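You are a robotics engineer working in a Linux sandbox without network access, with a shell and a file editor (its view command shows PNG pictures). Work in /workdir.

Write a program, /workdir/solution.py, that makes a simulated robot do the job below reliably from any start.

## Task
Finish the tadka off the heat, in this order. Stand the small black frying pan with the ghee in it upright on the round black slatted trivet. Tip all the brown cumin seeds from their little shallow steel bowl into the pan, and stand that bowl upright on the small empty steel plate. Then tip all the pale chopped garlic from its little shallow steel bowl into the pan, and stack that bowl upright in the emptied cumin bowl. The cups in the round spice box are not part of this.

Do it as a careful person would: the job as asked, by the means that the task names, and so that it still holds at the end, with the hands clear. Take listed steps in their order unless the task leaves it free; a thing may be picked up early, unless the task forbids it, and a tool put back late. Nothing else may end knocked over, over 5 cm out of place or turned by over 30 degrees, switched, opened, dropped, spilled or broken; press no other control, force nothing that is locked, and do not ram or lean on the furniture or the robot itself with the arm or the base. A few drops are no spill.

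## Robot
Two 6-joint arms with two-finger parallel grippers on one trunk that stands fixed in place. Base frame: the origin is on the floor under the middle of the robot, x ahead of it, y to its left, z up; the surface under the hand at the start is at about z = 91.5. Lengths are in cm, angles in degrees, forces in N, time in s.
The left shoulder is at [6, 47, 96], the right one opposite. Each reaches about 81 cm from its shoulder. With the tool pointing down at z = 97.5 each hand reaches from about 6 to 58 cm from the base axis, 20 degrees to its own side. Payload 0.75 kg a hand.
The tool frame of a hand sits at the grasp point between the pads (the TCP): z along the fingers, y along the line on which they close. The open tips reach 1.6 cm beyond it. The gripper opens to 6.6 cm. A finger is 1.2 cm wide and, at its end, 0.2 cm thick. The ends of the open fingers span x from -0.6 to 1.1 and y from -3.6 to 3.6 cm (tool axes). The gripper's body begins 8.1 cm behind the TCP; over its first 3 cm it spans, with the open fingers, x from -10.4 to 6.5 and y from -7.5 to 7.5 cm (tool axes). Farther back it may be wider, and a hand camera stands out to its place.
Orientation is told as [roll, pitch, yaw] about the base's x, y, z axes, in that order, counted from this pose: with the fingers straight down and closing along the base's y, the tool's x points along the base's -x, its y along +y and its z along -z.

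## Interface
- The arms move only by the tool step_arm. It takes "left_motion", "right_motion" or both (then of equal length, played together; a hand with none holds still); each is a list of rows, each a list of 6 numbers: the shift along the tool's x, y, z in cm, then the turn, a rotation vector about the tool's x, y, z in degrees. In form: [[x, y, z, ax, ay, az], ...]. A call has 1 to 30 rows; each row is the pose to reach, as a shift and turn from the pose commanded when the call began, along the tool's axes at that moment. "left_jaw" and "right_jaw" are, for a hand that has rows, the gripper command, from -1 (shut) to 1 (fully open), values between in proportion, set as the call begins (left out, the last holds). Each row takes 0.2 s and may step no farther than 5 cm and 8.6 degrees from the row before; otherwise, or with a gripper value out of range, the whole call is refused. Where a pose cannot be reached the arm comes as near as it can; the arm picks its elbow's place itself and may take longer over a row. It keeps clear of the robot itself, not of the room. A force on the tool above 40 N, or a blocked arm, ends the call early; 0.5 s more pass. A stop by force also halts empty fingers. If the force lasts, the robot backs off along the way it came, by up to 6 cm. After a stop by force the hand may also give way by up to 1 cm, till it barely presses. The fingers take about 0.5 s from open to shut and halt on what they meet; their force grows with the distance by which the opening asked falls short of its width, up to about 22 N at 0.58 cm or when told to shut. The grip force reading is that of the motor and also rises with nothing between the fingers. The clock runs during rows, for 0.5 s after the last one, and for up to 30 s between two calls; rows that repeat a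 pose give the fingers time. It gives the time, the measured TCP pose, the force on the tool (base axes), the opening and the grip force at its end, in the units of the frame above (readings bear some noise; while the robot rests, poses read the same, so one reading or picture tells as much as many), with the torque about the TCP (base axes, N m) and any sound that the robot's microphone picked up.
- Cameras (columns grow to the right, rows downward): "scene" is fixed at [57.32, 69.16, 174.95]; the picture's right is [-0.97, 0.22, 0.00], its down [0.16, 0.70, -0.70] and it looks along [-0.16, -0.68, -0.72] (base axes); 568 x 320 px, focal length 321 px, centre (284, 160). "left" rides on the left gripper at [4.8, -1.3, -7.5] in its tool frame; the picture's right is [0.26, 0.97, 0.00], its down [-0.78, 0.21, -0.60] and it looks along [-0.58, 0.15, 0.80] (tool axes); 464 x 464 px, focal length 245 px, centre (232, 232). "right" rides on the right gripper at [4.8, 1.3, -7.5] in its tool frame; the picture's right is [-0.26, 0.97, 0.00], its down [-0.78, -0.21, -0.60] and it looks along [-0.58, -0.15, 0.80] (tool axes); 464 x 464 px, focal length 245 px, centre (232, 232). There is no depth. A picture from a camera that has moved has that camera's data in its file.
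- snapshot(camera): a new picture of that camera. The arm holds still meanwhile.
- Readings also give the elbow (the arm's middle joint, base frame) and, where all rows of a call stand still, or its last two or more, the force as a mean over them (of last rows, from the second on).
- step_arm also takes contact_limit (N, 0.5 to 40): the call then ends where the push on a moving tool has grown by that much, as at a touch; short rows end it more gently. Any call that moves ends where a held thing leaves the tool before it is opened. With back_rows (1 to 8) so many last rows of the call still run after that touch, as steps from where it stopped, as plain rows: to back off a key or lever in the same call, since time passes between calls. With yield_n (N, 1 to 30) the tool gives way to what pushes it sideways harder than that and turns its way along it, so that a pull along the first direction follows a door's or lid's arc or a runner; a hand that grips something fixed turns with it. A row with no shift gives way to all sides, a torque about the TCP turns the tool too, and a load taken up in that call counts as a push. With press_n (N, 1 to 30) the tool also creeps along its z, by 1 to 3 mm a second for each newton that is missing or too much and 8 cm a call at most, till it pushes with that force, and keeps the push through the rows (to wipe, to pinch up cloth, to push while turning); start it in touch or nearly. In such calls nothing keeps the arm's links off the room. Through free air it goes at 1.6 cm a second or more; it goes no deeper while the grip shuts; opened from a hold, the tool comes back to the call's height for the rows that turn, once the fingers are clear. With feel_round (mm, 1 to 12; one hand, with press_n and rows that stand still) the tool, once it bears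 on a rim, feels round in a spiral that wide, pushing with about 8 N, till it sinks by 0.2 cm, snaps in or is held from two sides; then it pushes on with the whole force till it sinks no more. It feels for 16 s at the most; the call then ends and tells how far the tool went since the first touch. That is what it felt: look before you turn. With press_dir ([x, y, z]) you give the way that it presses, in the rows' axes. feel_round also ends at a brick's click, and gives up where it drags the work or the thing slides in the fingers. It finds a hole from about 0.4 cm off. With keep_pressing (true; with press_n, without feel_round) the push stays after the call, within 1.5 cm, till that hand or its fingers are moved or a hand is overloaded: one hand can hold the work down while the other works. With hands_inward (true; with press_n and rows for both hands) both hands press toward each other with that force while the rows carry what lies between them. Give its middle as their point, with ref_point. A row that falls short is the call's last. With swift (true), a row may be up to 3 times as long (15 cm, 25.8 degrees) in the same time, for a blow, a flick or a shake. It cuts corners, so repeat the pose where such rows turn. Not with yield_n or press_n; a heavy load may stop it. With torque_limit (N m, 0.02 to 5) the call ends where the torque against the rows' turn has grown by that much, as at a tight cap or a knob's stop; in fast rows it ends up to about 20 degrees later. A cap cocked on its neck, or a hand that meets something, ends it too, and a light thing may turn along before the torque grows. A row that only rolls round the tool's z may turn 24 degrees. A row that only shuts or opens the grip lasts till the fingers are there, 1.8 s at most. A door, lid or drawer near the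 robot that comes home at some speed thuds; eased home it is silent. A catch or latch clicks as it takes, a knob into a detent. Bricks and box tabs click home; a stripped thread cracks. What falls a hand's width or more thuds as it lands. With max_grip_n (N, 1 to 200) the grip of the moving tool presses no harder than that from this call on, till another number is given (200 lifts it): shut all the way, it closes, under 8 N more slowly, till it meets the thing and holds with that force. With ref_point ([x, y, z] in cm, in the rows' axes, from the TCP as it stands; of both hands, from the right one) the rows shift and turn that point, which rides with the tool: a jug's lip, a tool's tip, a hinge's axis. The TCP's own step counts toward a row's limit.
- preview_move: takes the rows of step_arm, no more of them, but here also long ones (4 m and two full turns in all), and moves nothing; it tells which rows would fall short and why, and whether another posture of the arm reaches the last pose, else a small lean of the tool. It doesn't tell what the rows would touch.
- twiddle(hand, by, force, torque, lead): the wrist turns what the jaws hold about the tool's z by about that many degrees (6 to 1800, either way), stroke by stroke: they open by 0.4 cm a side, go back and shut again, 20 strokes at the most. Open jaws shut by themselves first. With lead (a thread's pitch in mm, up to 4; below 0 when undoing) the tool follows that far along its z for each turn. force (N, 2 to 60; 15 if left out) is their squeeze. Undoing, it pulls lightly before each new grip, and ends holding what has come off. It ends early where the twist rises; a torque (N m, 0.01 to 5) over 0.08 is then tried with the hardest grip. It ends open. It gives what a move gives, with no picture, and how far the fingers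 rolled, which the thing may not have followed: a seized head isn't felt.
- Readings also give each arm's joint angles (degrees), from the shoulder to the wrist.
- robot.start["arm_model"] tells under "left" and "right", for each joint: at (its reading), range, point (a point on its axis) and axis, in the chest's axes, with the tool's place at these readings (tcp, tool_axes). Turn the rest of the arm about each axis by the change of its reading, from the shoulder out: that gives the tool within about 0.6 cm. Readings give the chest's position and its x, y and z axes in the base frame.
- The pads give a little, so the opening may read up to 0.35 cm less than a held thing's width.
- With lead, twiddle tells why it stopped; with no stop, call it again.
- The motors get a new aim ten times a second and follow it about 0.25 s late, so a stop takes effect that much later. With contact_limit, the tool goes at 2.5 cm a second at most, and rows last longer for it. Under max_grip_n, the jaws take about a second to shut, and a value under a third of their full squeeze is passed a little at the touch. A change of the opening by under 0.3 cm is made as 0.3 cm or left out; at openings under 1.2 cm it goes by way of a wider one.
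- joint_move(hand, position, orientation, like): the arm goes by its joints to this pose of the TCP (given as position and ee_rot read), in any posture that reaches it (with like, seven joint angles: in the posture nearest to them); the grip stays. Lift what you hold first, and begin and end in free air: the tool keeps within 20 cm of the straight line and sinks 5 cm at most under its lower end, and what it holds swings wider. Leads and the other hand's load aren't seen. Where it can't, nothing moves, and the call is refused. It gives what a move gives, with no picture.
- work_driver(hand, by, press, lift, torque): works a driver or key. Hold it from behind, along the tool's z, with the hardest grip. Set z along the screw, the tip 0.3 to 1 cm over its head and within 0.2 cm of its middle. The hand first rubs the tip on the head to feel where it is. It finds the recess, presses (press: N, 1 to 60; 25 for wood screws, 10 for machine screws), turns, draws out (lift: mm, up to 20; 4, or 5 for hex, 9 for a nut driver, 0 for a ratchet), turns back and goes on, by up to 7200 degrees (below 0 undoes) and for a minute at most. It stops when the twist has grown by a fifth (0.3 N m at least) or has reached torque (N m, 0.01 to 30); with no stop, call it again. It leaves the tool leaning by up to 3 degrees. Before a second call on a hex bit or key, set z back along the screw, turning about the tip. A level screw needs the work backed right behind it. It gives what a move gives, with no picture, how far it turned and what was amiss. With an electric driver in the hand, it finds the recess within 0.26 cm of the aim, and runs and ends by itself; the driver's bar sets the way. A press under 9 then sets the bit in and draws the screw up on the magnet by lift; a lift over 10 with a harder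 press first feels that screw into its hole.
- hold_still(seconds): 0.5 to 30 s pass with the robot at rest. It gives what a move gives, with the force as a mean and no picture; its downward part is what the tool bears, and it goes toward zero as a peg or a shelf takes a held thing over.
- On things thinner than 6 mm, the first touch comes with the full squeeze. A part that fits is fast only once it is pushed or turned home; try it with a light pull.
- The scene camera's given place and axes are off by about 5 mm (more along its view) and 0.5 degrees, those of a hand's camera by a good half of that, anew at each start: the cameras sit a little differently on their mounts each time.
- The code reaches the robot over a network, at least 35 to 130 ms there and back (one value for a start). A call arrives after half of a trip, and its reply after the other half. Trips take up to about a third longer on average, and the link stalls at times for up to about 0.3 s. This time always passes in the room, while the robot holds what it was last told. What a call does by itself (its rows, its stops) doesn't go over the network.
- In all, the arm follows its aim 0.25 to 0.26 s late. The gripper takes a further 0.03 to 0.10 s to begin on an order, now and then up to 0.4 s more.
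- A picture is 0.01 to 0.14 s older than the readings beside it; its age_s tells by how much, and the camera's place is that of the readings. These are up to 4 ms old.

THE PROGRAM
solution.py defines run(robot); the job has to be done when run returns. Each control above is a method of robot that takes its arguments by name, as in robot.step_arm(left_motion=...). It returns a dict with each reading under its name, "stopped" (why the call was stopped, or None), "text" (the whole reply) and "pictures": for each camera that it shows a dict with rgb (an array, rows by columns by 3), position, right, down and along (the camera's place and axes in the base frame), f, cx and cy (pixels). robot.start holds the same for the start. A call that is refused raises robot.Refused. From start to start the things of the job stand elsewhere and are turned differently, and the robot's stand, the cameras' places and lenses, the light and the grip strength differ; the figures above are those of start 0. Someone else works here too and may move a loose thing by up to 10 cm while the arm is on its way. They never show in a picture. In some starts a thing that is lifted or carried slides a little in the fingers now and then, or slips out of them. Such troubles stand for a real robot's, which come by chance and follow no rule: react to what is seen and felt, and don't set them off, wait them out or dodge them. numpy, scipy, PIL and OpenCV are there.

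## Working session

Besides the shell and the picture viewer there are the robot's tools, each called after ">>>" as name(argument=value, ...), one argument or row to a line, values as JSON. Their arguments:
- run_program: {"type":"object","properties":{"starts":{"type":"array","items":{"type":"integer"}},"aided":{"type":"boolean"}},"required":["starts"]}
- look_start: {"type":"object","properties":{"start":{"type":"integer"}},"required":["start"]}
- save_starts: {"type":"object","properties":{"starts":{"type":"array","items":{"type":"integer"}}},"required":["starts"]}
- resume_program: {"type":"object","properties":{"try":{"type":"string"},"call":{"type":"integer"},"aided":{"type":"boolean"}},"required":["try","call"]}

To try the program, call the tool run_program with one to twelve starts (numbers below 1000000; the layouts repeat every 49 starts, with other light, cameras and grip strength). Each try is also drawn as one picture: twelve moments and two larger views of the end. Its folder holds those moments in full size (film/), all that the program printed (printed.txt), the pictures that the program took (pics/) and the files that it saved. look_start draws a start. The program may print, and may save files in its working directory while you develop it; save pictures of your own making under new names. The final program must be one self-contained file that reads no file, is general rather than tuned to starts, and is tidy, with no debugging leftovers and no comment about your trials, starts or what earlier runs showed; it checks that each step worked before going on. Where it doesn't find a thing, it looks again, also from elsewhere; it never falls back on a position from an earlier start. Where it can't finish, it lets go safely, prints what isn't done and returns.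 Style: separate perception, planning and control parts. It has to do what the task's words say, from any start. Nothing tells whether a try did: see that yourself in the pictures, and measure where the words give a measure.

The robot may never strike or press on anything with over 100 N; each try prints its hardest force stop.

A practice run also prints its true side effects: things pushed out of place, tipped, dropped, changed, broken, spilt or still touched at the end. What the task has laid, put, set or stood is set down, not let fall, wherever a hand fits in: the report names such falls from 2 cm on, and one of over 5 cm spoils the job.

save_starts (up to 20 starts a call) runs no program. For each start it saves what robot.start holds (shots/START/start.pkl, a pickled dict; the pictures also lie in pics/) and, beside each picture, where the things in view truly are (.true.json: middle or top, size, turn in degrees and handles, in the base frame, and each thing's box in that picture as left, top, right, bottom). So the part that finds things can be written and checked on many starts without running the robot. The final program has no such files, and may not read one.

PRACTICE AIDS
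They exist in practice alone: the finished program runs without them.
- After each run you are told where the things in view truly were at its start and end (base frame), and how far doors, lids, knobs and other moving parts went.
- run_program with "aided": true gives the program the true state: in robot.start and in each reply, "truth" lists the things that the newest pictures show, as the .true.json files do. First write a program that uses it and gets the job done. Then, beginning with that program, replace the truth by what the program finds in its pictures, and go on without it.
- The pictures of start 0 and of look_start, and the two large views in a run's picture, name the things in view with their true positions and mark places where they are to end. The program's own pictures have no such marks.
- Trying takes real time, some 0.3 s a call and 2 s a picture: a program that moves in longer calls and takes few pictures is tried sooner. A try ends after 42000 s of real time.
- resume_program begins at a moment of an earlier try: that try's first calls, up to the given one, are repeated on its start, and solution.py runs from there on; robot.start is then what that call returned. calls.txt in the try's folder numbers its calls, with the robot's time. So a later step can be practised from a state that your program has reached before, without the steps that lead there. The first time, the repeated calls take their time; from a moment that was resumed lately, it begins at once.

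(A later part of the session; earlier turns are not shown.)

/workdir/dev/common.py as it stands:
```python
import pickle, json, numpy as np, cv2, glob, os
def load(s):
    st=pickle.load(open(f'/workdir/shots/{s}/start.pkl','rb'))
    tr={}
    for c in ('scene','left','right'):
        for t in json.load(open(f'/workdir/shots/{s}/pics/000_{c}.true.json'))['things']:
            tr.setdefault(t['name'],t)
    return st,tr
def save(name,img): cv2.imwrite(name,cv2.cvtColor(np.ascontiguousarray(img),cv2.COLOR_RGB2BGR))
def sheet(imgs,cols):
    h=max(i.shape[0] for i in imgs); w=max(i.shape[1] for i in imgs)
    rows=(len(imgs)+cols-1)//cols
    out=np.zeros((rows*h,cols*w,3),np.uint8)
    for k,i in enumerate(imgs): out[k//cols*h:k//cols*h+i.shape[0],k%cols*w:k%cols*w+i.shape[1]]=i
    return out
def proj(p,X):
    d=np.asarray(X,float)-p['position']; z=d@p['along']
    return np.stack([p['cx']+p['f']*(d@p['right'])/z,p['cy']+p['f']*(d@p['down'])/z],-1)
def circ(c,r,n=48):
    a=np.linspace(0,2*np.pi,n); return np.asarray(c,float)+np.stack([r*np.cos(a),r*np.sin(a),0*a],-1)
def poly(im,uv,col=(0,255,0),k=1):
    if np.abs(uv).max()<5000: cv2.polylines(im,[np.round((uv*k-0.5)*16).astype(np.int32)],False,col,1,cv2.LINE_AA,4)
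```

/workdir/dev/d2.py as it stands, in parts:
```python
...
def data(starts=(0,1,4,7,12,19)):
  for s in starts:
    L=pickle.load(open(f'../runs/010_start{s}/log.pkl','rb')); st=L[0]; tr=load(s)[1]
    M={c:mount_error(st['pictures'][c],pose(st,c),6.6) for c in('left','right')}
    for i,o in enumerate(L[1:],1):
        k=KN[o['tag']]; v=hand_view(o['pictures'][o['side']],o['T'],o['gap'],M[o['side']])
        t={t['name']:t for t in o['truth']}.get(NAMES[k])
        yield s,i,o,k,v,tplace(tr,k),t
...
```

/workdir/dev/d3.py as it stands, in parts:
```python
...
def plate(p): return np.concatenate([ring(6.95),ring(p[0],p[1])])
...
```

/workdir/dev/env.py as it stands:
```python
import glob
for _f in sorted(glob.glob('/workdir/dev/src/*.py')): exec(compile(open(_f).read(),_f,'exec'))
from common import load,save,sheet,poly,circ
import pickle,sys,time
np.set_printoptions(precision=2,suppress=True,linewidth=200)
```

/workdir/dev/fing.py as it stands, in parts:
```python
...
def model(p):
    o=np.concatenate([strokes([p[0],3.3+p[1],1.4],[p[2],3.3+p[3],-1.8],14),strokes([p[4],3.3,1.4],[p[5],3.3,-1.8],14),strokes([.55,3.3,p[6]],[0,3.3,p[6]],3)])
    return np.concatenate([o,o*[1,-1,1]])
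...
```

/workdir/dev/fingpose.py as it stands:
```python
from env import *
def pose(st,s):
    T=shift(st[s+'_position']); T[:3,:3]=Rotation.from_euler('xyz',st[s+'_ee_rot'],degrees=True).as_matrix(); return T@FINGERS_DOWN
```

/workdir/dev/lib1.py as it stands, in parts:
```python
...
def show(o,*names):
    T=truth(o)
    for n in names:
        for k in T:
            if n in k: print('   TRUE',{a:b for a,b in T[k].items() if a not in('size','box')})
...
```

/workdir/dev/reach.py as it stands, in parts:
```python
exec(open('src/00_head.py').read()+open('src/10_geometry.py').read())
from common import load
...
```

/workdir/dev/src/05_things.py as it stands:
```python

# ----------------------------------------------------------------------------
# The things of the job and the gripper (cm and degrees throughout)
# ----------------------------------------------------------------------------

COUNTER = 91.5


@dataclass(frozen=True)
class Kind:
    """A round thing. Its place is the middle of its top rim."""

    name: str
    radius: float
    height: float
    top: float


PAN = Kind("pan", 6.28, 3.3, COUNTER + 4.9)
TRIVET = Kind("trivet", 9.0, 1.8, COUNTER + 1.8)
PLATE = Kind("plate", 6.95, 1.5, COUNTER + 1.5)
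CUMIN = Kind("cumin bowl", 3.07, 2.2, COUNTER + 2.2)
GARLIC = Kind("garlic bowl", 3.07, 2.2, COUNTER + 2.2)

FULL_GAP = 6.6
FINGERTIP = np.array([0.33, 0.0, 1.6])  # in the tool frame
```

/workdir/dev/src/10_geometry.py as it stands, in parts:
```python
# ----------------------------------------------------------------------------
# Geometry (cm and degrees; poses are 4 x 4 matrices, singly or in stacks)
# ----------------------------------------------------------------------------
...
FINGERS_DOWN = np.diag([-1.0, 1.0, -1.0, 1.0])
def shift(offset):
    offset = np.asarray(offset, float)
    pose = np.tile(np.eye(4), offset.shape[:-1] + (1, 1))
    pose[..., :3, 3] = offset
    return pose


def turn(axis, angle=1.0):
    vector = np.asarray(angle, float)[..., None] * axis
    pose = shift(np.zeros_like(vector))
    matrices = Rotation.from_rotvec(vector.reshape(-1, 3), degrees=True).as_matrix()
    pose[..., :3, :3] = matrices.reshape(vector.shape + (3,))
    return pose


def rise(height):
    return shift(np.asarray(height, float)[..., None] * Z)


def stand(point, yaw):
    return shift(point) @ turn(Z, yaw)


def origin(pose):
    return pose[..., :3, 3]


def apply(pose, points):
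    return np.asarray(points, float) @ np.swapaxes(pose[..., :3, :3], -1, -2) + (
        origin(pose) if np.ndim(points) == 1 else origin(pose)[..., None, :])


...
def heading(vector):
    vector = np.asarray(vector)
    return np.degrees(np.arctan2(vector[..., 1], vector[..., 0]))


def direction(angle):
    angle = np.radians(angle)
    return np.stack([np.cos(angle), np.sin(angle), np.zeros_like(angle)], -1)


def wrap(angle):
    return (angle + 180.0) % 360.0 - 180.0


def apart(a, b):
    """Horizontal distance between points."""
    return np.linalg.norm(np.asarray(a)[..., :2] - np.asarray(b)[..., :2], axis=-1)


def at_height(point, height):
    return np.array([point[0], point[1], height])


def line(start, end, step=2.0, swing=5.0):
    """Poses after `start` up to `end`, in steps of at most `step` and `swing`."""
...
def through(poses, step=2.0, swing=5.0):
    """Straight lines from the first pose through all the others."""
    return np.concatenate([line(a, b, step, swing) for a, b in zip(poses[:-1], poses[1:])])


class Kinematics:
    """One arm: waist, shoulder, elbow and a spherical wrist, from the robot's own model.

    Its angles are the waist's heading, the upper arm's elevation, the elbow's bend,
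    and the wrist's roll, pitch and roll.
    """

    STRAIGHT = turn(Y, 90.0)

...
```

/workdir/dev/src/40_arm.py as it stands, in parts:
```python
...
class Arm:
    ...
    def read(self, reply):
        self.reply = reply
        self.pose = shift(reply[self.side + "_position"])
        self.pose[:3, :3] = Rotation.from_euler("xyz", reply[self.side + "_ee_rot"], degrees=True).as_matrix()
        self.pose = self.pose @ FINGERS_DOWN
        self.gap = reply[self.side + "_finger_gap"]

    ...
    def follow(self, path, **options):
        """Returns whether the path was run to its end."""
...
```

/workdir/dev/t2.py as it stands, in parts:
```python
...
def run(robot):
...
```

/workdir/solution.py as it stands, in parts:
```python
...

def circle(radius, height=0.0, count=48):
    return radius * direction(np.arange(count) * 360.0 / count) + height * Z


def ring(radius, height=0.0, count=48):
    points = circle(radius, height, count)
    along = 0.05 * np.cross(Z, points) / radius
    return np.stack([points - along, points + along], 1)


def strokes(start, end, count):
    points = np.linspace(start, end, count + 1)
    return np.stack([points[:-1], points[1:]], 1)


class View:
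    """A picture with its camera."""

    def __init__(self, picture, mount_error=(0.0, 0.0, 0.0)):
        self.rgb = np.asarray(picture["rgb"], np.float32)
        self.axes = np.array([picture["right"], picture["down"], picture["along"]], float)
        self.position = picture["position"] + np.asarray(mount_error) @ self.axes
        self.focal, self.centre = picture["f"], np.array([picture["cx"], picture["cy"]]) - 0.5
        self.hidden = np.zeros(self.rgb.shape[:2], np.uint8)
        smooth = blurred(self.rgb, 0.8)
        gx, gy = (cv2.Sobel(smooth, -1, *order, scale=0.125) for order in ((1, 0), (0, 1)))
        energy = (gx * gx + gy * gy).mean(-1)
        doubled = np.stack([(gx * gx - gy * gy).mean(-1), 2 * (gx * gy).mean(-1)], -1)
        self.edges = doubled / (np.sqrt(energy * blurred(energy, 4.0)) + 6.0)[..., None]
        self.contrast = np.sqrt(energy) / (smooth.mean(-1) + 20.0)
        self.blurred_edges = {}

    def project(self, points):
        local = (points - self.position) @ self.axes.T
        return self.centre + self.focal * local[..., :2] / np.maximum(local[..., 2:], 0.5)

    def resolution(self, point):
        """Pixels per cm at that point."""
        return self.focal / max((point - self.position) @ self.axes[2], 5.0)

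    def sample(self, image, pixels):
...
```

```bash
cd /workdir/dev
rm -f src/22_hand.py
cat > src/00_head.py <<'E'
"""Finish a tadka: pan onto the trivet, cumin and garlic into it, the bowls stacked on the plate.

Lengths are in cm and angles in degrees. Poses are 4 x 4 matrices, singly or in stacks.
"""

import itertools
from dataclasses import dataclass

import cv2
import numpy as np
from numpy.linalg import inv, norm
from scipy.ndimage import maximum_filter
from scipy.spatial.transform import Rotation

E
rm -f src/05_things.py
python - <<'E'
s=open('src/10_geometry.py').read()
s=s.replace("# Geometry (cm and degrees; poses are 4 x 4 matrices, singly or in stacks)","# Geometry").lstrip('\n')
a=s.index("class Kinematics")
s=s[:a]+'''def circle(radius, height=0.0, count=48):
    return radius * direction(np.arange(count) * 360.0 / count) + height * Z


def ring(radius, height=0.0, count=48):
    """A circle as an outline: an array of short strokes."""
    points = circle(radius, height, count)
    along = 0.05 * np.cross(Z, points) / radius
    return np.stack([points - along, points + along], 1)


def strokes(start, end, count):
    points = np.linspace(start, end, count + 1)
    return np.stack([points[:-1], points[1:]], 1)


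def mirrored(*outlines):
    half = np.concatenate(outlines)
    return np.concatenate([half, half * [1, -1, 1]])


def grid(centre, half_widths, counts):
    axes = [np.linspace(-w, w, n) if n > 1 else [0.0] for w, n in zip(half_widths, counts)]
    return centre + np.stack(np.meshgrid(*axes, indexing="ij"), -1).reshape(-1, len(axes))


class Kinematics:
    """One arm, from the robot's own model, and how its true tool pose differs from the one read.

    Its angles are the waist's heading, the upper arm's elevation, the elbow's bend,
    and the wrist's roll, pitch and roll.
    """

    STRAIGHT = turn(Y, 90.0)

    def __init__(self, model, chest):
        self.skew, self.height_error = np.eye(4), 0.0
        points = np.array(model["point"]) + chest
        self.shoulder, elbow, wrist = points[1], points[3], points[5]
        tool = shift(np.array(model["tcp"]) + chest)
        tool[:3, :3] = Rotation.from_matrix(np.array(model["tool_axes"]).T).as_matrix()
        self.upper, self.fore = norm(elbow - self.shoulder), norm(wrist - elbow)
        self.hand, self.span = norm(origin(tool) - wrist), self.upper + self.fore
        self.home = self.inverse(tool)
        forearm, side = (wrist - elbow) / self.fore, np.cross(Z, direction(self.home[0]))
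        axes, at, ranges = (np.delete(model[key], 2, 0) for key in ("axis", "at", "range"))
        signs = np.sign((axes * [Z, -side, side, forearm, side, tool[:3, 2]]).sum(1))
        ends = self.home[:, None] + signs[:, None] * (ranges - at[:, None])
        self.low, self.high = ends.min(1), ends.max(1)

    def actual(self, readings):
        return rise(-self.height_error) @ readings @ self.skew

    def as_read(self, poses):
        return rise(self.height_error) @ poses @ self.skew.T

    def forward(self, angles):
        waist, lift, bend, roll, pitch, spin = np.moveaxis(angles, -1, 0)
        elbow = stand(self.shoulder, waist) @ turn(Y, -lift) @ shift(self.upper * X)
        wrist = elbow @ turn(Y, bend) @ shift(self.fore * X)
        tool = wrist @ turn(X, roll) @ turn(Y, pitch) @ turn(X, spin) @ shift(self.hand * X)
        return self.actual(tool @ self.STRAIGHT)

    def stretch(self, poses):
        """The vector from the shoulder to the wrist."""
        poses = self.as_read(poses)
        return origin(poses) - self.hand * poses[..., :3, 2] - self.shoulder

    def inverse(self, poses):
        """Angles with the elbow up and the wrist pitched forward."""
        stretch = self.stretch(poses)
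        length = norm(stretch, axis=-1)
        slope = np.degrees(np.arcsin(stretch[..., 2] / length))

        def corner(a, b):
            cosine = (a * a + length * length - b * b) / (2 * a * length)
            return np.degrees(np.arccos(np.clip(cosine, -1, 1)))

        above, below = corner(self.upper, self.fore), corner(self.fore, self.upper)
        forearm = turn(Z, heading(stretch)) @ turn(Y, below - slope)
        m = np.swapaxes(forearm, -1, -2)[..., :3, :3] @ (self.as_read(poses) @ self.STRAIGHT.T)[..., :3, :3]
        wrist = [np.arctan2(m[..., 1, 0], -m[..., 2, 0]), np.arccos(np.clip(m[..., 0, 0], -1, 1)),
                 np.arctan2(m[..., 0, 1], m[..., 0, 2])]
        return np.stack([heading(stretch), slope + above, above + below, *np.degrees(wrist)], -1)

    def slack(self, paths):
        """How far each path stays from the arm's limits: about cm, below 0 if it cannot be run."""
        angles = self.inverse(paths)
        limits = np.minimum(angles - self.low, self.high - angles).min(-1) / 4 - 1
        reach = self.span - 0.8 - norm(self.stretch(paths), axis=-1)
        bent = (angles[..., 4] - 10) / 4
        slack = np.minimum(np.minimum(limits, reach), bent).min(-1)
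        jump = np.abs(np.diff(angles, axis=-2)).max((-1, -2), initial=0)
        return np.where(jump > 120, np.minimum(slack, -5.0), slack)

    def within_reach(self, pose, spare=1.0):
        """The pose, drawn level toward the shoulder as far as the arm needs."""
        stretch = self.stretch(pose)
        excess = norm(stretch[:2]) - np.sqrt((self.span - spare) ** 2 - stretch[2] ** 2)
        return shift(-max(excess, 0.0) * direction(heading(stretch))) @ pose


'''
open('src/10_geometry.py','w').write(s)
E
cat > src/15_things.py <<'E'
# ----------------------------------------------------------------------------
# The things of the job, and the gripper
# ----------------------------------------------------------------------------

COUNTER = 91.5
CLUTTER = COUNTER + 3.2  # the top of low things that are not tracked, such as the hob's knobs
WORK_AREA = np.array([48.0, 0.0]), np.array([34.0, 58.0])  # middle and half widths


@dataclass(frozen=True, eq=False)
class Kind:
    """A round thing. Its pose lies in the middle of its rim, with x along its handle if it has one."""

    name: str
    radius: float
    height: float
    outline: np.ndarray
    shade: tuple  # range of its inside's log brightness, against what lies round it
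    warmth: tuple  # range of its inside's log of red over blue, likewise
    support: float = COUNTER

    @property
    def top(self):
        return self.support + self.height


def handle_point(radius):
    """The point of the pan's handle that far from the pan's middle."""
    return np.array([radius, 0.0, np.interp(radius, [8.0, 19.0], [0.0, 1.5])])


HANDLE = mirrored(strokes([7.6, 1.0, -0.07], [10.0, 1.1, 0.23], 5), strokes([12.5, 0.87, 0.7], [17.5, 0.86, 1.27], 9))
HANDLE_WIDTHS = 1.3, 2.4

PAN = Kind("pan", 6.28, 3.3, ring(6.28), (-0.7, 1.2), (0.4, 1.4), COUNTER + 1.6)
TRIVET = Kind("trivet", 9.0, 1.8, np.concatenate([ring(9.0), ring(8.27, 0, 16)]), (-1.6, -0.35), (-0.12, 0.12))
PLATE = Kind("plate", 7.1, 1.5, np.concatenate([ring(7.1), ring(6.38, -0.9, 32)]), (-0.65, 0.55), (-0.15, 0.18))
CUMIN = Kind("cumin bowl", 3.03, 2.2, ring(3.03), (-1.6, -0.55), (0.2, 0.9))
GARLIC = Kind("garlic bowl", 3.06, 2.2, ring(3.06), (-0.55, 0.0), (0.07, 0.3))
EMPTY_BOWL = Kind("empty bowl", 3.06, 2.2, ring(3.06), (-0.7, 0.5), (-0.15, 0.2))
PLATE_FLOOR = 0.2  # over the counter

FULL_GAP = 6.6
FINGERTIP = np.array([0.33, 0.0, 1.6])  # in the tool frame, as are the next three
FINGER_PARTS = (np.array([(-0.2, 0, 1.65), (0.9, 0, 1.65), (0.9, 0.25, 1.65), (-1.7, 0, -6), (2.7, 0, -6), (2.6, 2.7, -5.6)]),
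                np.array([(1.7, 0, -2.2), (1.7, 3, -2.2), (2.2, 3.6, -6), (-1.5, 3.6, -5), (-1.5, 0, -5), (2.2, 0, -6)]))
FINGER_EDGES = np.concatenate([strokes([0.9, 0.2, 1.4], [1.64, 1.28, -1.8], 14),
                               strokes([-0.16, 0, 1.4], [-0.73, 0, -1.8], 14),
                               strokes([0.55, 0, 1.57], [0.0, 0, 1.57], 3)])
HAND_BALLS = np.array([[0, -6, -9, 2.3], [0, -3, -9, 2.3], [0, 3, -9, 2.3], [0, 6, -9, 2.3], [5.3, 0, -8, 2.2],
                       [-8.7, 0, -12.2, 2.8], [0, 0, -16, 3.5], [0, 0, -20, 3.5], [0.4, 0, -4.5, 2.4]])


E
cat > src/20_vision.py <<'E'
# ----------------------------------------------------------------------------
# Perception
# ----------------------------------------------------------------------------

def blurred(image, width):
    return cv2.GaussianBlur(image, (0, 0), width)


class View:
    """A picture with its camera, whose given pose is put right by `correction`."""

    def __init__(self, picture, correction=np.eye(4)):
        self.rgb = np.asarray(picture["rgb"], np.float32)
        self.axes = np.array([picture["right"], picture["down"], picture["along"]]) @ correction[:3, :3].T
        self.position = apply(correction, picture["position"])
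        self.focal, self.centre = picture["f"], np.array([picture["cx"], picture["cy"]]) - 0.5
        self.hidden = np.zeros(self.rgb.shape[:2], np.uint8)
        tones = np.dstack([blurred(self.rgb.mean(-1), 0.8), 3 * blurred(self.rgb[..., 0] - self.rgb[..., 2], 1.3)])
        gx, gy = (cv2.Sobel(tones, -1, *order, scale=0.125) for order in ((1, 0), (0, 1)))
        energy = (gx * gx + gy * gy).sum(-1)
        doubled_angle = np.stack([(gx * gx - gy * gy).sum(-1), 2 * (gx * gy).sum(-1)], -1)
        self.edges = doubled_angle / (np.sqrt(energy * blurred(energy, 4.0)) + 6.0)[..., None]
        self.blurred_edges = {}

    def project(self, points):
        local = (points - self.position) @ self.axes.T
        return self.centre + self.focal * local[..., :2] / np.maximum(local[..., 2:], 0.5)

    def resolution(self, point):
        """Pixels per cm at that point."""
        return self.focal / max(norm(point - self.position), 5.0)

    def hide(self, points):
        """Leaves out the part of the picture that a solid with these corners covers."""
        cover = np.zeros_like(self.hidden)
        cv2.fillConvexPoly(cover, cv2.convexHull(self.project(points).round().astype(np.int32)), 1)
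        self.hidden |= cv2.dilate(cover, np.ones((9, 9), np.uint8))

    def hide_fingers(self, tool, gap):
        for part, side in itertools.product(FINGER_PARTS, (1, -1)):
            self.hide(apply(tool, (part + gap / 2 * Y) * [1, side, 1]))

    def hide_thing(self, kind, pose):
        self.hide(apply(pose, np.vstack([circle(kind.radius + 0.15), circle(0.85 * kind.radius, -kind.height)])))
        if kind is PAN:
            self.hide(apply(pose, grid(handle_point(13.0), [7.0, 1.3, 0.8], [2, 2, 2])))

    def sample(self, image, pixels):
        flat = pixels.reshape(-1, 2).astype(np.float32)
        table = np.pad(flat, ((0, -len(flat) % 1024), (0, 0))).reshape(-1, 1024, 2)
        values = cv2.remap(image, table, None, cv2.INTER_LINEAR, borderMode=cv2.BORDER_REPLICATE)
        values = values.reshape((-1,) + image.shape[2:])[:len(flat)]
        return values.reshape(pixels.shape[:-1] + image.shape[2:])

    def shows(self, pixels):
        inside = ((pixels >= 1) & (pixels <= np.array(self.rgb.shape[1::-1]) - 2)).all(-1)
        return inside & (self.sample(self.hidden, pixels) == 0)

    def tones(self, points, grain=0.08):
        """Log brightness and log of red over blue at the points, NaN where they do not show."""
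        width = max(0.6, grain * self.resolution(points.reshape(-1, 3).mean(0)))
        pixels = self.project(points)
        logs = np.log(self.sample(blurred(self.rgb, width), pixels) + 10.0)
        tones = np.stack([logs.mean(-1), logs[..., 0] - logs[..., 2]], -1)
        return np.where(self.shows(pixels)[..., None], tones, np.nan)

    def match(self, outline, poses, blur=0.7):
        """How well the outline follows edges at each pose: 0 by chance, 1 or more where it lies on them."""
        blur = max(round(blur, 1), 0.7)
        if blur not in self.blurred_edges:
            self.blurred_edges[blur] = blurred(self.edges, blur)
        starts, ends = (self.project(apply(poses, outline[:, end])) for end in (0, 1))
        pixels, (u, v) = (starts + ends) / 2, np.moveaxis(ends - starts, -1, 0)
        edges = self.sample(self.blurred_edges[blur], pixels)
        agreement = (edges[..., 0] * (v * v - u * u) - edges[..., 1] * 2 * u * v) / (u * u + v * v + 1e-9)
        seen = self.shows(pixels)
        return (agreement * seen).sum(-1) / np.maximum(seen.sum(-1), 0.35 * len(outline))


def fit(view, outline, pose_of, half_widths, counts, blur, rounds=3, cost=0.0):
    """The best pose of an outline, and its match: a grid search over parameters, then on finer grids.

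    `pose_of` turns rows of parameters into poses; `cost` is what the match loses at a half width.
    """
    half_widths, counts = np.asarray(half_widths, float), np.asarray(counts)
    candidates, steps = grid(0.0, half_widths, counts), 2 * half_widths / np.maximum(counts - 1, 2)
    finer = np.where(half_widths > 0, 5, 1)
    for _ in range(rounds + 1):
        matches = view.match(outline, pose_of(candidates), blur)
        best = np.argmax(matches - ((candidates / np.maximum(half_widths, 1e-6)) ** 2 * cost).sum(1))
        chosen, candidates = candidates[best], grid(candidates[best], steps, finer)
        steps, blur = steps / 2, blur / 2
    return pose_of(chosen[None])[0], matches[best]


def quartiles(samples):
    """The quartiles of each row's samples; NaN where under a tenth of them are known."""
    known = np.isfinite(samples[..., 0]).sum(1)
    ranks = (np.outer([0.25, 0.5, 0.75], known)).astype(int)
    values = np.sort(samples, axis=1)[np.arange(len(samples)), ranks]
    return np.where((known > samples.shape[1] / 10)[:, None], values, np.nan)


def disc(radius, height=0.0):
    return np.vstack([circle(radius * share, height, n) for share, n in ((0.2, 4), (0.45, 8), (0.7, 12), (1.0, 16))])


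def unlikeness(view, kind, places, counter=None):
    """How much the colours at each place speak against that kind of thing standing there."""
    inside = quartiles(view.tones(places[:, None] + disc(0.75 * kind.radius, -0.3 * kind.height)))
    around = quartiles(view.tones(places[:, None] + circle(kind.radius + 1.2 + kind.height / 2, -0.7 * kind.height)))
    shade, warmth = inside[1, :, 0] - around[1, :, 0], inside[2, :, 1] - around[1, :, 1]
    faults = [2 * np.abs(shade - np.clip(shade, *kind.shade)), 5 * np.abs(warmth - np.clip(warmth, *kind.warmth))]
    if counter is not None and kind is not PAN:
        faults += [np.maximum(around[2, :, 0] - around[0, :, 0] - 0.3, 0) / 2,
                   np.maximum(np.abs(around[1] - counter) - [0.25, 0.06], 0) @ [2, 5]]
    return np.nansum(faults, 0)


def counter_tones(view):
    """The bare counter's tones, as the commonest ones before the robot."""
    tones = view.tones(grid([40.0, 0.0, COUNTER], [12, 45, 0], [13, 46, 1]))
    return quartiles(tones[None])[1, 0]


def with_handle(view, pose):
    """The pan's pose, turned the way that its handle points, and the match of rim and handle."""
    poses = stand(origin(pose), np.arange(0.0, 360.0, 3.0))
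    middle = np.array([handle_point(radius) for radius in np.arange(8.0, 18.0)])
    brightness = quartiles(view.tones(apply(poses, middle)))[2, :, 0]
    paleness = np.nan_to_num(brightness - np.log(view.rgb.mean() + 10.0), nan=0.0)
    blur = 0.25 * view.resolution(origin(pose))
    pose = poses[np.argmax(view.match(HANDLE, poses, blur) - np.maximum(paleness, -0.5))]
    pose, _ = fit(view, np.concatenate([PAN.outline, HANDLE]), lambda p: pose @ stand(p[:, :3], p[:, 3]),
                  [0.4, 0.4, 0.6, 5.0], [5, 5, 5, 7], blur / 2)
    return pose, min(view.match(PAN.outline, pose[None])[0], view.match(HANDLE, pose[None])[0] + 0.3)


def find(view, kind, middle, spread, avoid=(), counter=None):
    """The pose of the thing within `spread` (along x, y and z) of `middle`, or None."""
    resolution = view.resolution(middle)
    step = float(np.clip(3.0 / resolution, 0.3, 0.8))
    counts = (2 * np.asarray(spread) / [step, step, 0.9]).astype(int) + 1
    places = grid(middle, spread, counts)
    matches = np.concatenate([view.match(kind.outline[::2], shift(part), 0.55 * step * resolution)
                              for part in np.array_split(places, len(places) // 4000 + 1)])
    peaks = matches == maximum_filter(matches.reshape(counts), 5).ravel()
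    for other in avoid:
        peaks &= apart(places, other) > 4.0
    peaks = np.flatnonzero(peaks)[np.argsort(-matches[peaks])[:40]]
    if len(peaks) == 0:
        return None
    promise = matches[peaks] - unlikeness(view, kind, places[peaks], counter) / 2
    found = []
    for place in places[peaks[np.argsort(-promise)[:3]]]:
        axes = np.array([X, Y, (place - view.position) / (place - view.position)[2]])
        pose, match = fit(view, kind.outline, lambda p: shift(place + p @ axes),
                          [0.8, 0.8, min(spread[2], 1.0)], [13, 13, 9 if spread[2] else 1], 0.08 * resolution)
        if kind is PAN:
            pose, match = with_handle(view, pose)
        found.append((match - unlikeness(view, kind, origin(pose)[None], counter)[0], pose))
    score, pose = max(found, key=lambda pair: pair[0])
    return pose if score > 0.6 else None


def find_in_grip(view, kind, tool, expected):
    """The pose of a held thing, which may have slid or swung between the pads, or None."""
    pads = tool @ shift(FINGERTIP * [1, 1, 0.4])
    pads = stand(origin(pads), heading(pads[:3, 1]) - 90.0)
    outline = np.concatenate([kind.outline, HANDLE]) if kind is PAN else kind.outline

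    def pose_of(p):
        return pads @ shift(p[:, :3]) @ turn(p[:, 3:] @ [X, Y]) @ inv(pads) @ expected

    pose, match = fit(view, outline, pose_of, [1.2, 0.2, 0.9, 9.0, 18.0], [9, 1, 7, 5, 7], 3.5, 4,
                      cost=np.array([0.02, 0.1, 0.02, 0.04, 0.06]))
    return pose if match > 0.5 else None


def mount_error(picture, tool, gap):
    """The shift that puts a hand camera where it truly sits on the tool, as the open fingers tell it."""
    pose, match = fit(View(picture), mirrored(FINGER_EDGES + gap / 2 * Y), lambda p: tool @ shift(p),
                      [0.7] * 3, [11] * 3, 2.5)
    return inv(pose) @ tool if match > 0.8 else np.eye(4)


def bare_counter(view, places, radius):
    """Whether nothing but counter shows round each place."""
    tones = view.tones(places[:, None] + np.vstack([disc(0.8 * radius), circle(radius, 0, 24)]), 0.2)
    middle = quartiles(tones)[1]
    even = (np.abs(tones - middle[:, None]) < [0.17, 0.05]).all((1, 2))
    return even & (np.abs(middle - counter_tones(view)) < [0.2, 0.05]).all(1)


E
cat > v1.py <<'E'
from env import *
from fingpose import pose
NAMES={PAN:'small frying pan',TRIVET:'trivet',PLATE:'chilli plate',CUMIN:'cumin bowl',GARLIC:'garlic bowl'}
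KN={k.name:k for k in NAMES}
def tplace(tr,k):
    t=tr[NAMES[k]]; c=np.array(t['centre'])
    if k is PAN: c=c-6.65*direction(t['yaw'])
    return at_height(c,k.top)
if __name__=='__main__':
  t0=time.time()
  for s in range(40):
    st,tr=load(s); v=View(st['pictures']['scene']); ct=counter_tones(v); out=''
    R={k:find(v,k,at_height(WORK_AREA[0],k.top),[*WORK_AREA[1],0],counter=ct) for k in NAMES}
    E=np.array([origin(p)-tplace(tr,k) for k,p in R.items() if p is not None]); b=np.median(E,0)
    for k,p in R.items():
        if p is None: out+=' NONE '+k.name
        elif apart(origin(p)-b,tplace(tr,k))>1.5: out+=f' WRONG {k.name} {origin(p)} {origin(p)-b-tplace(tr,k)}'
        elif k is PAN and abs(wrap(heading(p[:3,0])-96))>5: out+=' yaw %.0f'%heading(p[:3,0])
    if out: print(s,b[:2],out)
  print((time.time()-t0)/40); t0=time.time()
  for s in (0,1,4,7,12,19):
    L=pickle.load(open(f'../runs/010_start{s}/log.pkl','rb')); st=L[0]; tr=load(s)[1]; out=''
    M={c:mount_error(st['pictures'][c],pose(st,c),6.6) for c in('left','right')}
    for o in L[1:]:
        k=KN[o['tag']]; T=o['T']; v=View(o['pictures'][o['side']],T@M[o['side']]@inv(T)); v.hide_fingers(T,o['gap'])
        p=find(v,k,tplace(tr,k),[12,12,1.0]); out+=' NONE' if p is None else ' %.1f'%(origin(p)-tplace(tr,k))[2]+(' y%.0f'%heading(p[:3,0]) if k is PAN else '')
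    print(s,out)
  print((time.time()-t0)/78)
E
python v1.py
```

```text
10 [-0.37 -0.1 ]  WRONG plate [ 40.15 -11.72  93.  ] [1.22 1.78 0.  ]
12 [-1.05  1.73]  WRONG plate [ 51.   -18.45  93.  ] [ 0.95 -2.18  0.  ]
14 [-0.3   2.22]  WRONG pan [63.39 21.29 95.99] [ 0.8   1.39 -0.41]
15 [ 0.5  -1.43]  WRONG plate [ 40.8  -19.55  93.  ] [ 1.1  -1.32  0.  ]
16 [-0.24  0.24]  WRONG plate [43.67 -7.5  93.  ] [-0.09  1.56  0.  ] NONE garlic bowl
23 [-0.57  0.1 ]  NONE garlic bowl
24 [ 1.2  -0.35]  WRONG garlic bowl [43.45 38.9  93.7 ] [-10.55  15.05   0.  ]
25 [0.98 2.29]  WRONG plate [ 42.72 -20.12  93.  ] [ 0.63 -2.6   0.  ]
26 [-0.53  0.28]  WRONG plate [ 69.7  -50.55  93.  ] [ 25.93 -38.03   0.  ] WRONG garlic bowl [ 66.22 -48.75  93.7 ] [ 27.15 -85.23   0.  ]
28 [0.48 0.87]  WRONG plate [ 37.85 -18.45  93.  ] [ 1.17 -1.72  0.  ]
34 [-1.  -0.3]  WRONG plate [ 29.82 -23.95  93.  ] [ 1.12 -1.65  0.  ]
0.3113662779331207
0  -0.8 -0.7 -0.5 -0.2 -0.1 -0.2 -0.0 -0.2 -0.3 -0.2 -0.1 0.9 y96 0.2 y99
1  -0.3 -0.4 -0.3 0.3 0.1 0.1 -0.8 -1.0 -1.0 -1.1 -1.2 -2.5 y94 -2.4 y95
4  -0.4 -0.5 -0.4 0.2 0.1 0.0 -0.3 -0.2 -0.1 -0.2 -0.2 -2.1 y99 -0.0 y96
7  -0.8 -0.7 -0.6 -0.1 -0.2 -0.2 0.4 0.3 0.2 0.3 0.3 0.7 y92 0.6 y93
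12  -0.8 -0.8 -0.8 -0.2 -0.4 -0.4 -0.5 -0.5 -0.6 -0.6 -0.5 -1.1 y94 -0.6 y93
19  -0.6 -0.5 -0.4 0.0 -0.1 -0.1 0.6 0.5 0.3 0.4 -0.2 1.4 y97 1.7 y98
0.11988541407462878
```

```bash
cd /workdir/dev; sed -i 's/3.03, 2.2, ring(3.03)/3.06, 2.2, ring(3.0)/; s/ring(7.1), ring(6.38, -0.9, 32)/ring(7.14), ring(6.42, -0.9, 32)/' src/15_things.py; cat > v2.py <<'E'
from v1 import *
ims=[]
for s in (23,24,26,25):
    st,tr=load(s); v=View(st['pictures']['scene']); ct=counter_tones(v); im=v.rgb.astype(np.uint8).copy()
    for k in NAMES:
        p=find(v,k,at_height(WORK_AREA[0],k.top),[*WORK_AREA[1],0],counter=ct)
        if p is not None:
            poly(im,v.project(origin(p)+circle(k.radius))+.5)
            if k in(GARLIC,PLATE): print(s,k.name,origin(p),v.match(k.outline,p[None]),unlikeness(v,k,origin(p)[None],ct))
        poly(im,v.project(tplace(tr,k)+circle(.5))+.5,(255,0,0))
    ims.append(cv2.resize(im,None,fx=1.3,fy=1.3))
save('a.png',sheet(ims,2))
E
python v2.py
```

```text
23 plate [ 27.4  -13.47  93.  ] [0.96] [0.]
24 plate [ 49.21 -11.41  93.  ] [1.01] [0.]
24 garlic bowl [43.45 38.9  93.7 ] [0.99] [0.]
26 plate [ 69.63 -50.6   93.  ] [0.71] [0.]
26 garlic bowl [ 66.22 -48.75  93.7 ] [1.12] [0.1]
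25 plate [ 42.73 -20.08  93.  ] [0.89] [0.]
25 garlic bowl [34.7  41.68 93.7 ] [0.85] [0.]
```

View /workdir/dev/a.png

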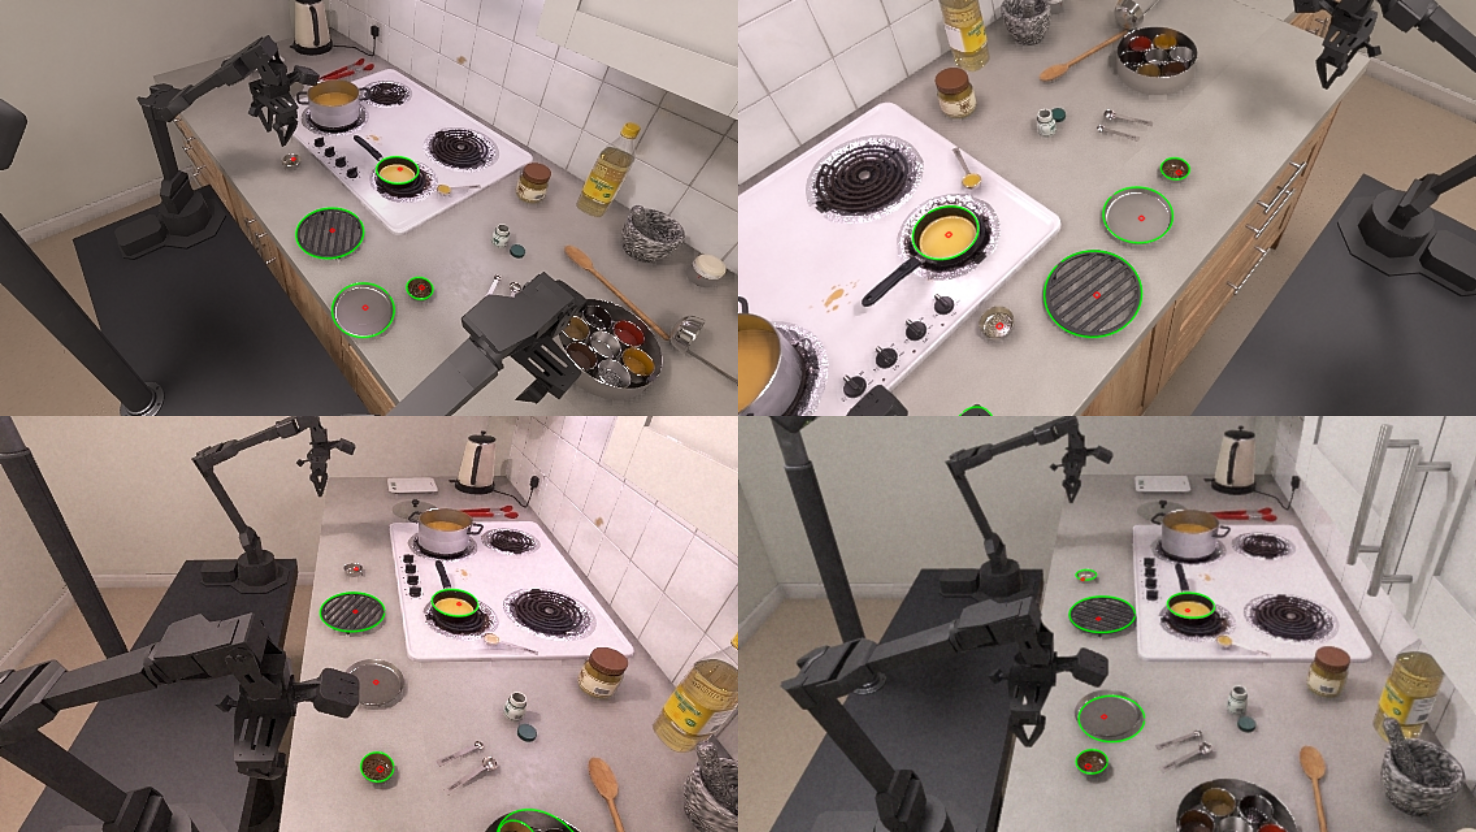

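```bash
cd /workdir/dev; python - <<'E'
s=open('src/20_vision.py').read()
a=s.index("def unlikeness"); b=s.index("def counter_tones")
s=s[:a]+'''def unlikeness(view, kind, places, counter=None):
    """How much the colours at each place speak against that kind of thing standing there.

    Given the counter's tones, the thing must also show as a whole and have bare counter round it.
    """
    border = view.tones(places[:, None] + circle(kind.radius + 1.2 + kind.height / 2, -0.7 * kind.height))
    inside = quartiles(view.tones(places[:, None] + disc(0.75 * kind.radius, -0.3 * kind.height)))
    around = quartiles(border)
    shade, warmth = inside[1, :, 0] - around[1, :, 0], inside[2, :, 1] - around[1, :, 1]
    faults = [2 * np.abs(shade - np.clip(shade, *kind.shade)), 5 * np.abs(warmth - np.clip(warmth, *kind.warmth))]
    if counter is not None:
        faults.append(3 * np.maximum(np.isnan(border[..., 0]).mean(1) - 0.3, 0))
        if kind is not PAN:
            faults += [np.maximum(around[2, :, 0] - around[0, :, 0] - 0.3, 0) / 2,
                       np.maximum(np.abs(around[1] - counter) - [0.25, 0.06], 0) @ [2, 5]]
    return np.nansum(faults, 0)


'''+s[b:]
s=s.replace("np.argsort(-matches[peaks])[:40]","np.argsort(-matches[peaks])[:80]").replace("np.argsort(-promise)[:3]","np.argsort(-promise)[:4]")
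open('src/20_vision.py','w').write(s)
E
python v1.py | grep -v "WRONG plate \[ *[2-5]" | head -12
cat > src/30_plan.py <<'E'
# ----------------------------------------------------------------------------
# Planning. A layout maps each kind of thing to its pose.
# ----------------------------------------------------------------------------

# The hand with its fingertips at the origin, pointing down and along x, so that its camera looks straight down.
HAND = turn(Y, -35.0) @ FINGERS_DOWN @ turn(Z, 180.0) @ shift(-FINGERTIP)
RIM_DEPTH = 1.15
BOWL_BALLS = np.c_[circle(2.0, -1.1, 8), np.full(8, 1.1)]
PAN_LIFT = 4.0
GOOD_ENOUGH = 2.5  # merit, which counts about the cm that are to spare


def rim_grip(side):
    """The tool's pose on a bowl, pinching its left (+1) or right (-1) wall."""
    return shift(side * 3.0 * Y) @ turn(X, -side * 9.0) @ shift([0.7, 0.0, -RIM_DEPTH]) @ HAND


def handle_grip(radius=8.9, lean=0.0, depth=3.0):
    """The tool's pose on the pan, astride its handle."""
    return stand(handle_point(radius), 180.0) @ turn(X, lean) @ HAND @ rise(depth)


def yaw_of(pose):
    return heading(pose[..., :3, 0])


def obstacles(layout, without=None):
    """Upright cylinders, as rows of the top's middle and the radius."""
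    rows = [[*origin(pose), kind.radius] for kind, pose in layout.items() if kind is not without]
    if PAN in layout and without is not PAN:
        rows += [[*apply(layout[PAN], handle_point(radius) + 0.5 * Z), 1.3] for radius in (8, 11, 14, 16.5, 19)]
    return np.array(rows)


def shortfall(poses, balls, cylinders, floor, margin=1.3):
    """By how much each pose must rise for its balls to clear the floor and the cylinders."""
    centres, radii = apply(poses, balls[:, :3]), balls[:, 3]
    gaps = np.maximum(apart(centres[..., None, :], cylinders) - cylinders[:, 3], 0.0)
    overlap = (radii[:, None] + margin) ** 2 - gaps ** 2
    needed = np.where(overlap > 0, cylinders[:, 2] + np.sqrt(np.abs(overlap)), 0.0).max(-1)
    return (np.maximum(needed, floor + radii) - centres[..., 2]).max(-1)


def bowl_lift(bowls, grip, cylinders):
    """By how much each pose of a held bowl must rise for it and the hand to pass freely."""
    return np.maximum(np.maximum(shortfall(bowls, BOWL_BALLS, cylinders, COUNTER + 2.4, 1.9),
                                 shortfall(bowls @ grip, HAND_BALLS, cylinders, CLUTTER + 0.6)), 0.0)


def facing(kin, place, sense):
    """Poses at a place, turned to one side of the way from the shoulder, and what each turn costs."""
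    turns = np.arange(15.0, 111.0, 7.5)
    return stand(place, heading(place - kin.shoulder) + sense * turns), np.abs(turns - 35.0) / 200


@dataclass
class Plan:
    merit: float
    poses: np.ndarray


def best(merits, poses, costs=0.0):
    index = np.argmax(np.minimum(merits, GOOD_ENOUGH) - costs)
    return Plan(min(merits[index], GOOD_ENOUGH), poses[index])


def plan_stance(kin, grip, sense, place, layout, bowl):
    """The pose in which a bowl at that place is best taken or set down.

    `sense` tells to which side the hand is turned: its wrist cannot roll from one to the other while it carries.
    """
    bowls, costs = facing(kin, place, sense)
    slack = kin.slack(np.stack([bowls, rise(3.0) @ bowls], 1) @ grip)
    crowding = shortfall(bowls @ grip, HAND_BALLS, obstacles(layout, bowl), CLUTTER, 2.0)
    return best(np.minimum(slack, 0.6 - 2 * crowding + 3 * (crowding < 0)), bowls, costs)


def plan_pour(kin, grip, sense, layout, bowl, last_tilt=125.0):
    """The poses of a held bowl as it tips about its lip, low over the pan."""
    pan, tilts = origin(layout[PAN]), np.r_[0.0, 25.0, np.linspace(50.0, last_tilt, 7)]
    aside = -np.sign(origin(grip)[1])
    frames, costs = facing(kin, pan + 2.0 * Z, sense)
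    held_back = shift(-np.interp(tilts, [0, 50], [4.0, 0.0])[:, None] * direction(heading(pan - kin.shoulder)))
    paths = []
    for bearing in (45.0, 60.0, 75.0, 90.0, 105.0):
        lip = direction(aside * bearing)
        tipping = shift(-1.0 * lip) @ turn(np.cross(Z, lip), tilts) @ shift(-bowl.radius * lip)
        paths.append(held_back @ frames[:, None] @ tipping)
    paths = np.concatenate(paths)
    lifts = bowl_lift(paths, grip, obstacles(layout, bowl))
    paths = rise(lifts) @ paths
    return best(kin.slack(paths @ grip), paths, np.tile(costs, 5) + 0.25 * lifts[:, 2:].mean(1))


def plan_carry(kin, grip, start, goal, layout, bowl):
    """The tool's way from one pose of a held bowl to another, no higher than it has to be."""
    bowls = line(start, goal, 1.5, 4.0)
    lifts = bowl_lift(bowls, grip, obstacles(layout, bowl))
    lifts[-1] = 0.0
    steps = np.abs(np.subtract.outer(np.arange(len(lifts)), np.arange(len(lifts))))
    lifts = (lifts - 0.6 * np.maximum(steps - 1, 0)).max(1)
    path = [kin.within_reach(pose, 0.6) for pose in rise(lifts) @ bowls @ grip]
    return through(np.array([start @ grip, rise(lifts[0]) @ start @ grip, *path, goal @ grip]))


def plan_route(kin, start, goal_angles):
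    """The empty hand's way by its joints, arching over what stands on the counter."""
    first = kin.inverse(start)
    share = np.linspace(0.0, 1.0, int(np.abs(goal_angles - first).max() / 5) + 8)[:, None]
    direct = first + (goal_angles - first) * np.interp(share, [0.08, 0.92], [0, 1])
    arch = np.interp(share, [0, 0.2, 0.8, 1], [0, 1, 1, 0]) * [0, 1, 0, 0, 0, 0]
    for lift in np.arange(0.0, 30.0, 2.0):
        path = kin.forward(direct + lift * arch)
        lowest = (apply(path, HAND_BALLS[:, :3])[..., 2] - HAND_BALLS[:, 3]).min(1)
        if np.minimum(lowest, origin(path)[:, 2] - 3.0)[arch[:, 1] == 1].min() > COUNTER + 10.0:
            break
    return path[1:]


def pan_way(start, goal):
    """The pan's poses from where it stands, up, across and down."""
    return np.array([start, *line(rise(PAN_LIFT) @ start, rise(PAN_LIFT) @ goal, 4.0, 12.0), goal])


def pan_on_trivet(layout, yaw):
    return stand(origin(layout[TRIVET]) + PAN.height * Z, yaw)


def plan_swing(kin, pan, yaw):
    """The tool's way as its loose jaws turn the standing pan by the handle, leaning as far as reach demands."""
    angle = wrap(yaw - yaw_of(pan))
    share = np.linspace(0.0, 1.0, int(abs(angle) / 2) + 6)
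    pans = pan @ turn(Z, (angle + 4.0 * np.sign(angle)) * share)
    leans = np.sign(angle) * np.arange(0.0, 50.0, 5.0)
    paths = np.array([pans @ handle_grip(11.5, lean * (1 - share), 2.4) for lean in leans])
    return best(kin.slack(np.concatenate([rise(3.0) @ paths[:, :1], paths], 1)), paths, np.abs(leans) / 30)


def plan_pan(kin, layout, room_left):
    """The pan's poses where it is gripped and where it is set down.

    `room_left` maps headings of the handle on the trivet to the merit of the steps that follow.
    """
    pan = layout[PAN]
    toward = wrap(heading(kin.shoulder - origin(pan)) - yaw_of(pan))
    swings = np.sign(toward) * np.arange(0.0, abs(toward) + 1.0, 4.0)
    options = list(itertools.product(swings, room_left))
    ends = np.array([[pan @ turn(Z, swing), pan_on_trivet(layout, yaw)] for swing, yaw in options])
    merits = [min(kin.slack(pan_way(*pair) @ handle_grip()), room_left[yaw]) for pair, (_, yaw) in zip(ends, options)]
    costs = [1.4 * (swing != 0) + abs(swing) / 25 + abs(wrap(yaw - yaw_of(pan) - swing)) / 300 for swing, yaw in options]
    return best(np.array(merits), ends, np.array(costs))


E
cat > p1.py <<'E'
from v1 import *
st=load(0)[0]; K={s:Kinematics(st['arm_model'][s],np.array(st['chest position'])) for s in('left','right')}
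G={'left':rim_grip(-1),'right':rim_grip(1)}
def layout(s):
    tr=load(s)[1]; return {k:stand(tplace(tr,k),96. if k is PAN else 0.) for k in NAMES}
if __name__=='__main__':
 for s in range(0,40):
    lay=layout(s); t0=time.time()
    def room(y):
        l={**lay,PAN:pan_on_trivet(lay,y)}
        return max(min(plan_stance(K['left'],G['left'],e,origin(l[GARLIC]),l,GARLIC).merit,plan_pour(K['left'],G['left'],e,l,GARLIC).merit) for e in(1,-1))
    rl={y:room(y) for y in np.arange(30.,140,10)}
    p=plan_pan(K['left'],lay,rl); y0,y1=yaw_of(p.poses); sw=plan_swing(K['left'],lay[PAN],y0)
    out='%2d pan %.1f %3.0f>%3.0f sw %.1f |'%(s,p.merit,y0,y1,sw.merit); l={**lay,PAN:p.poses[1]}; pl=at_height(origin(l[PLATE]),93.9)
    for side,b in(('right',CUMIN),('left',GARLIC)):
        for e in(1,-1):
            po=plan_pour(K[side],G[side],e,l,b); lip=apply(po.poses[4:8],circle(3.06))[...,2].min(1).mean()
            out+=' %4.1f %4.1f(%3.0f) %4.1f,'%(plan_stance(K[side],G[side],e,origin(l[b]),l,b).merit,po.merit,lip,plan_stance(K[side],G[side],e,pl,l,b).merit)
        out+=' |'
    if s%2==0 or s in(19,25,39): print(out)
 print(time.time()-t0)
E
python p1.py
```

```text
14 [-0.27  2.22]  WRONG pan [63.39 21.29 95.99] [ 0.76  1.39 -0.41]
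16 [-0.26  0.23]  NONE garlic bowl
23 [-0.54  0.11]  NONE garlic bowl
26 [-0.84  0.51]  NONE plate
0.3693735897541046
0  -0.5 -0.5 -0.4 -0.3 -0.2 -0.2 -0.0 -0.2 -0.3 -0.2 -0.1 0.9 y96 0.2 y99
1  -0.1 -0.2 -0.2 0.2 0.0 0.0 -0.8 -1.0 -1.0 -1.1 -1.2 -2.5 y94 -2.4 y95
4  -0.1 -0.3 -0.3 0.1 -0.1 -0.1 -0.3 -0.2 -0.1 -0.2 -0.2 -2.1 y99 -0.0 y96
7  -0.5 -0.5 -0.5 -0.3 -0.3 -0.2 0.4 0.3 0.2 0.3 0.3 0.7 y92 0.6 y93
12  -0.5 -0.7 -0.7 -0.4 -0.5 -0.5 -0.5 -0.5 -0.6 -0.6 -0.5 -1.1 y94 -0.6 y93
19  -0.3 -0.4 -0.3 -0.1 -0.2 -0.2 0.6 0.5 0.3 0.4 -0.2 1.4 y97 1.7 y98
0.13734230322715563
 0 pan 2.5 120>120 sw 2.5 |  2.5  2.5(100)  2.5,  2.5 -0.7( 99)  2.5, |  2.5  2.5( 99) -10.8,  2.5  2.5(100) -7.3, |
 2 pan 2.5 120>110 sw 2.5 |  2.5  2.5(100)  2.5,  2.5  2.3( 99)  2.5, | -1.9  1.2( 99) -8.1,  2.5  2.5(100) -4.6, |
 4 pan 2.5 120>120 sw 2.5 |  2.5 -3.4(100)  2.5,  2.5 -5.0( 99)  2.5, |  2.0  2.5( 99) -6.0,  2.5  2.5(100) -2.5, |
 6 pan 2.5 108>110 sw 2.5 |  2.5  2.5(100)  2.5,  2.5  2.2( 99)  2.5, |  2.5  2.2( 99) -15.3,  2.5  2.5(100) -11.9, |
 8 pan 2.5 120>110 sw 2.5 |  2.5  2.5(100)  2.5,  2.5  2.5( 99)  2.5, | -3.8  2.3( 99) -9.5,  2.5  2.5(100) -6.0, |
10 pan 2.5 136>130 sw 2.4 |  2.5 -7.6(100)  2.5,  2.5 -9.0( 99)  2.5, |  2.5  2.5( 99) -2.1,  2.5  2.5(100)  1.4, |
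12 pan 2.5 120>120 sw 2.5 |  2.5  1.8(100)  2.5,  2.5 -0.3( 99)  2.5, | -5.0  2.4( 99) -11.8,  2.5  2.5(100) -8.3, |
14 pan 2.0  96>100 sw 1.6 |  2.5  2.5(100)  2.5,  2.5  0.1( 99)  2.5, |  2.5  2.4( 99)  2.5,  2.5  2.5(100)  2.0, |
16 pan 2.0  96>100 sw 1.6 |  2.5  2.5(100)  2.5,  2.5 -0.6( 99)  2.5, | -1.4  2.5( 99) -1.1,  2.5  2.5(100)  2.4, |
18 pan 2.0  96>100 sw 1.6 |  2.5  1.5(100)  2.5,  2.5 -0.6( 99)  2.5, | -1.9  2.5( 99) -1.5,  2.5  2.5(100)  2.0, |
19 pan 2.5 136>120 sw 2.4 |  2.5  0.2(100)  2.5,  2.5 -3.0( 99)  2.5, | -5.0  2.4( 99) -4.6,  2.5  2.5(100) -1.3, |
20 pan 2.5  96> 90 sw 1.8 |  2.5 -5.3(100)  2.5,  2.5 -6.8( 99)  2.5, |  2.5  2.5( 99)  2.5,  2.5  1.4(101)  2.5, |
22 pan 2.5 120>120 sw 2.5 |  2.5  2.2(100)  2.5,  2.5  0.1( 99)  2.5, |  2.5  2.5( 99) -8.5,  2.5  2.5(100) -5.0, |
24 pan 2.5 136>120 sw 2.4 |  2.5  0.6(100)  2.5,  2.5 -1.1( 99)  2.5, | -3.8  2.5( 99) -4.6,  2.5  2.5(100) -3.7, |
25 pan 2.0  96>100 sw 1.6 |  2.5 -3.3(100)  2.5,  2.5 -5.0( 99)  2.5, | -6.5  2.5( 99) -8.3,  2.5  2.5(100) -4.8, |
26 pan 2.5 120>120 sw 2.5 |  2.5 -0.1(100)  2.5,  2.5 -3.5( 99)  2.5, | -3.8  2.5( 99) -4.0,  2.5  2.5(100) -0.5, |
28 pan 2.5 120>120 sw 2.5 |  2.5  2.2(100)  2.5,  2.5  0.1( 99)  2.5, | -3.1  2.5( 99) -4.3,  2.5  2.5(100) -0.8, |
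30 pan 2.5 108>110 sw 2.5 |  2.5  2.5(100)  2.5,  2.5  2.5( 99)  2.5, | -3.3  2.5( 99) -12.9,  2.5  2.5(100) -9.4, |
32 pan 2.5 120>120 sw 2.5 |  2.5  2.5(100)  2.5,  2.5  0.0( 99)  2.5, | -5.0  2.3( 99) -5.2,  2.5  2.5(100) -1.7, |
34 pan 1.1  96>100 sw 0.9 |  2.5  2.5(100)  2.5,  2.5  2.5( 99)  2.5, | -5.3  2.5( 99) -5.9,  2.5  2.5(100) -4.1, |
36 pan 2.5 120>120 sw 2.5 |  2.5  2.5(100)  2.5,  2.5  0.8( 99)  2.5, |  2.5  2.5( 99) -4.7,  2.5  2.5(100) -1.2, |
38 pan 2.5 108>110 sw 2.5 |  2.5  2.5(100)  2.5,  2.5  2.5( 99)  2.5, | -1.9  2.2( 99) -11.7,  2.5  2.5(100) -8.2, |
39 pan 2.5  96> 90 sw 1.8 |  2.5 -2.7(100)  2.5,  2.5 -5.0( 99)  2.5, | -4.8  2.5( 99)  2.5,  2.5  2.5(101)  2.5, |
0.18553543090820312
```

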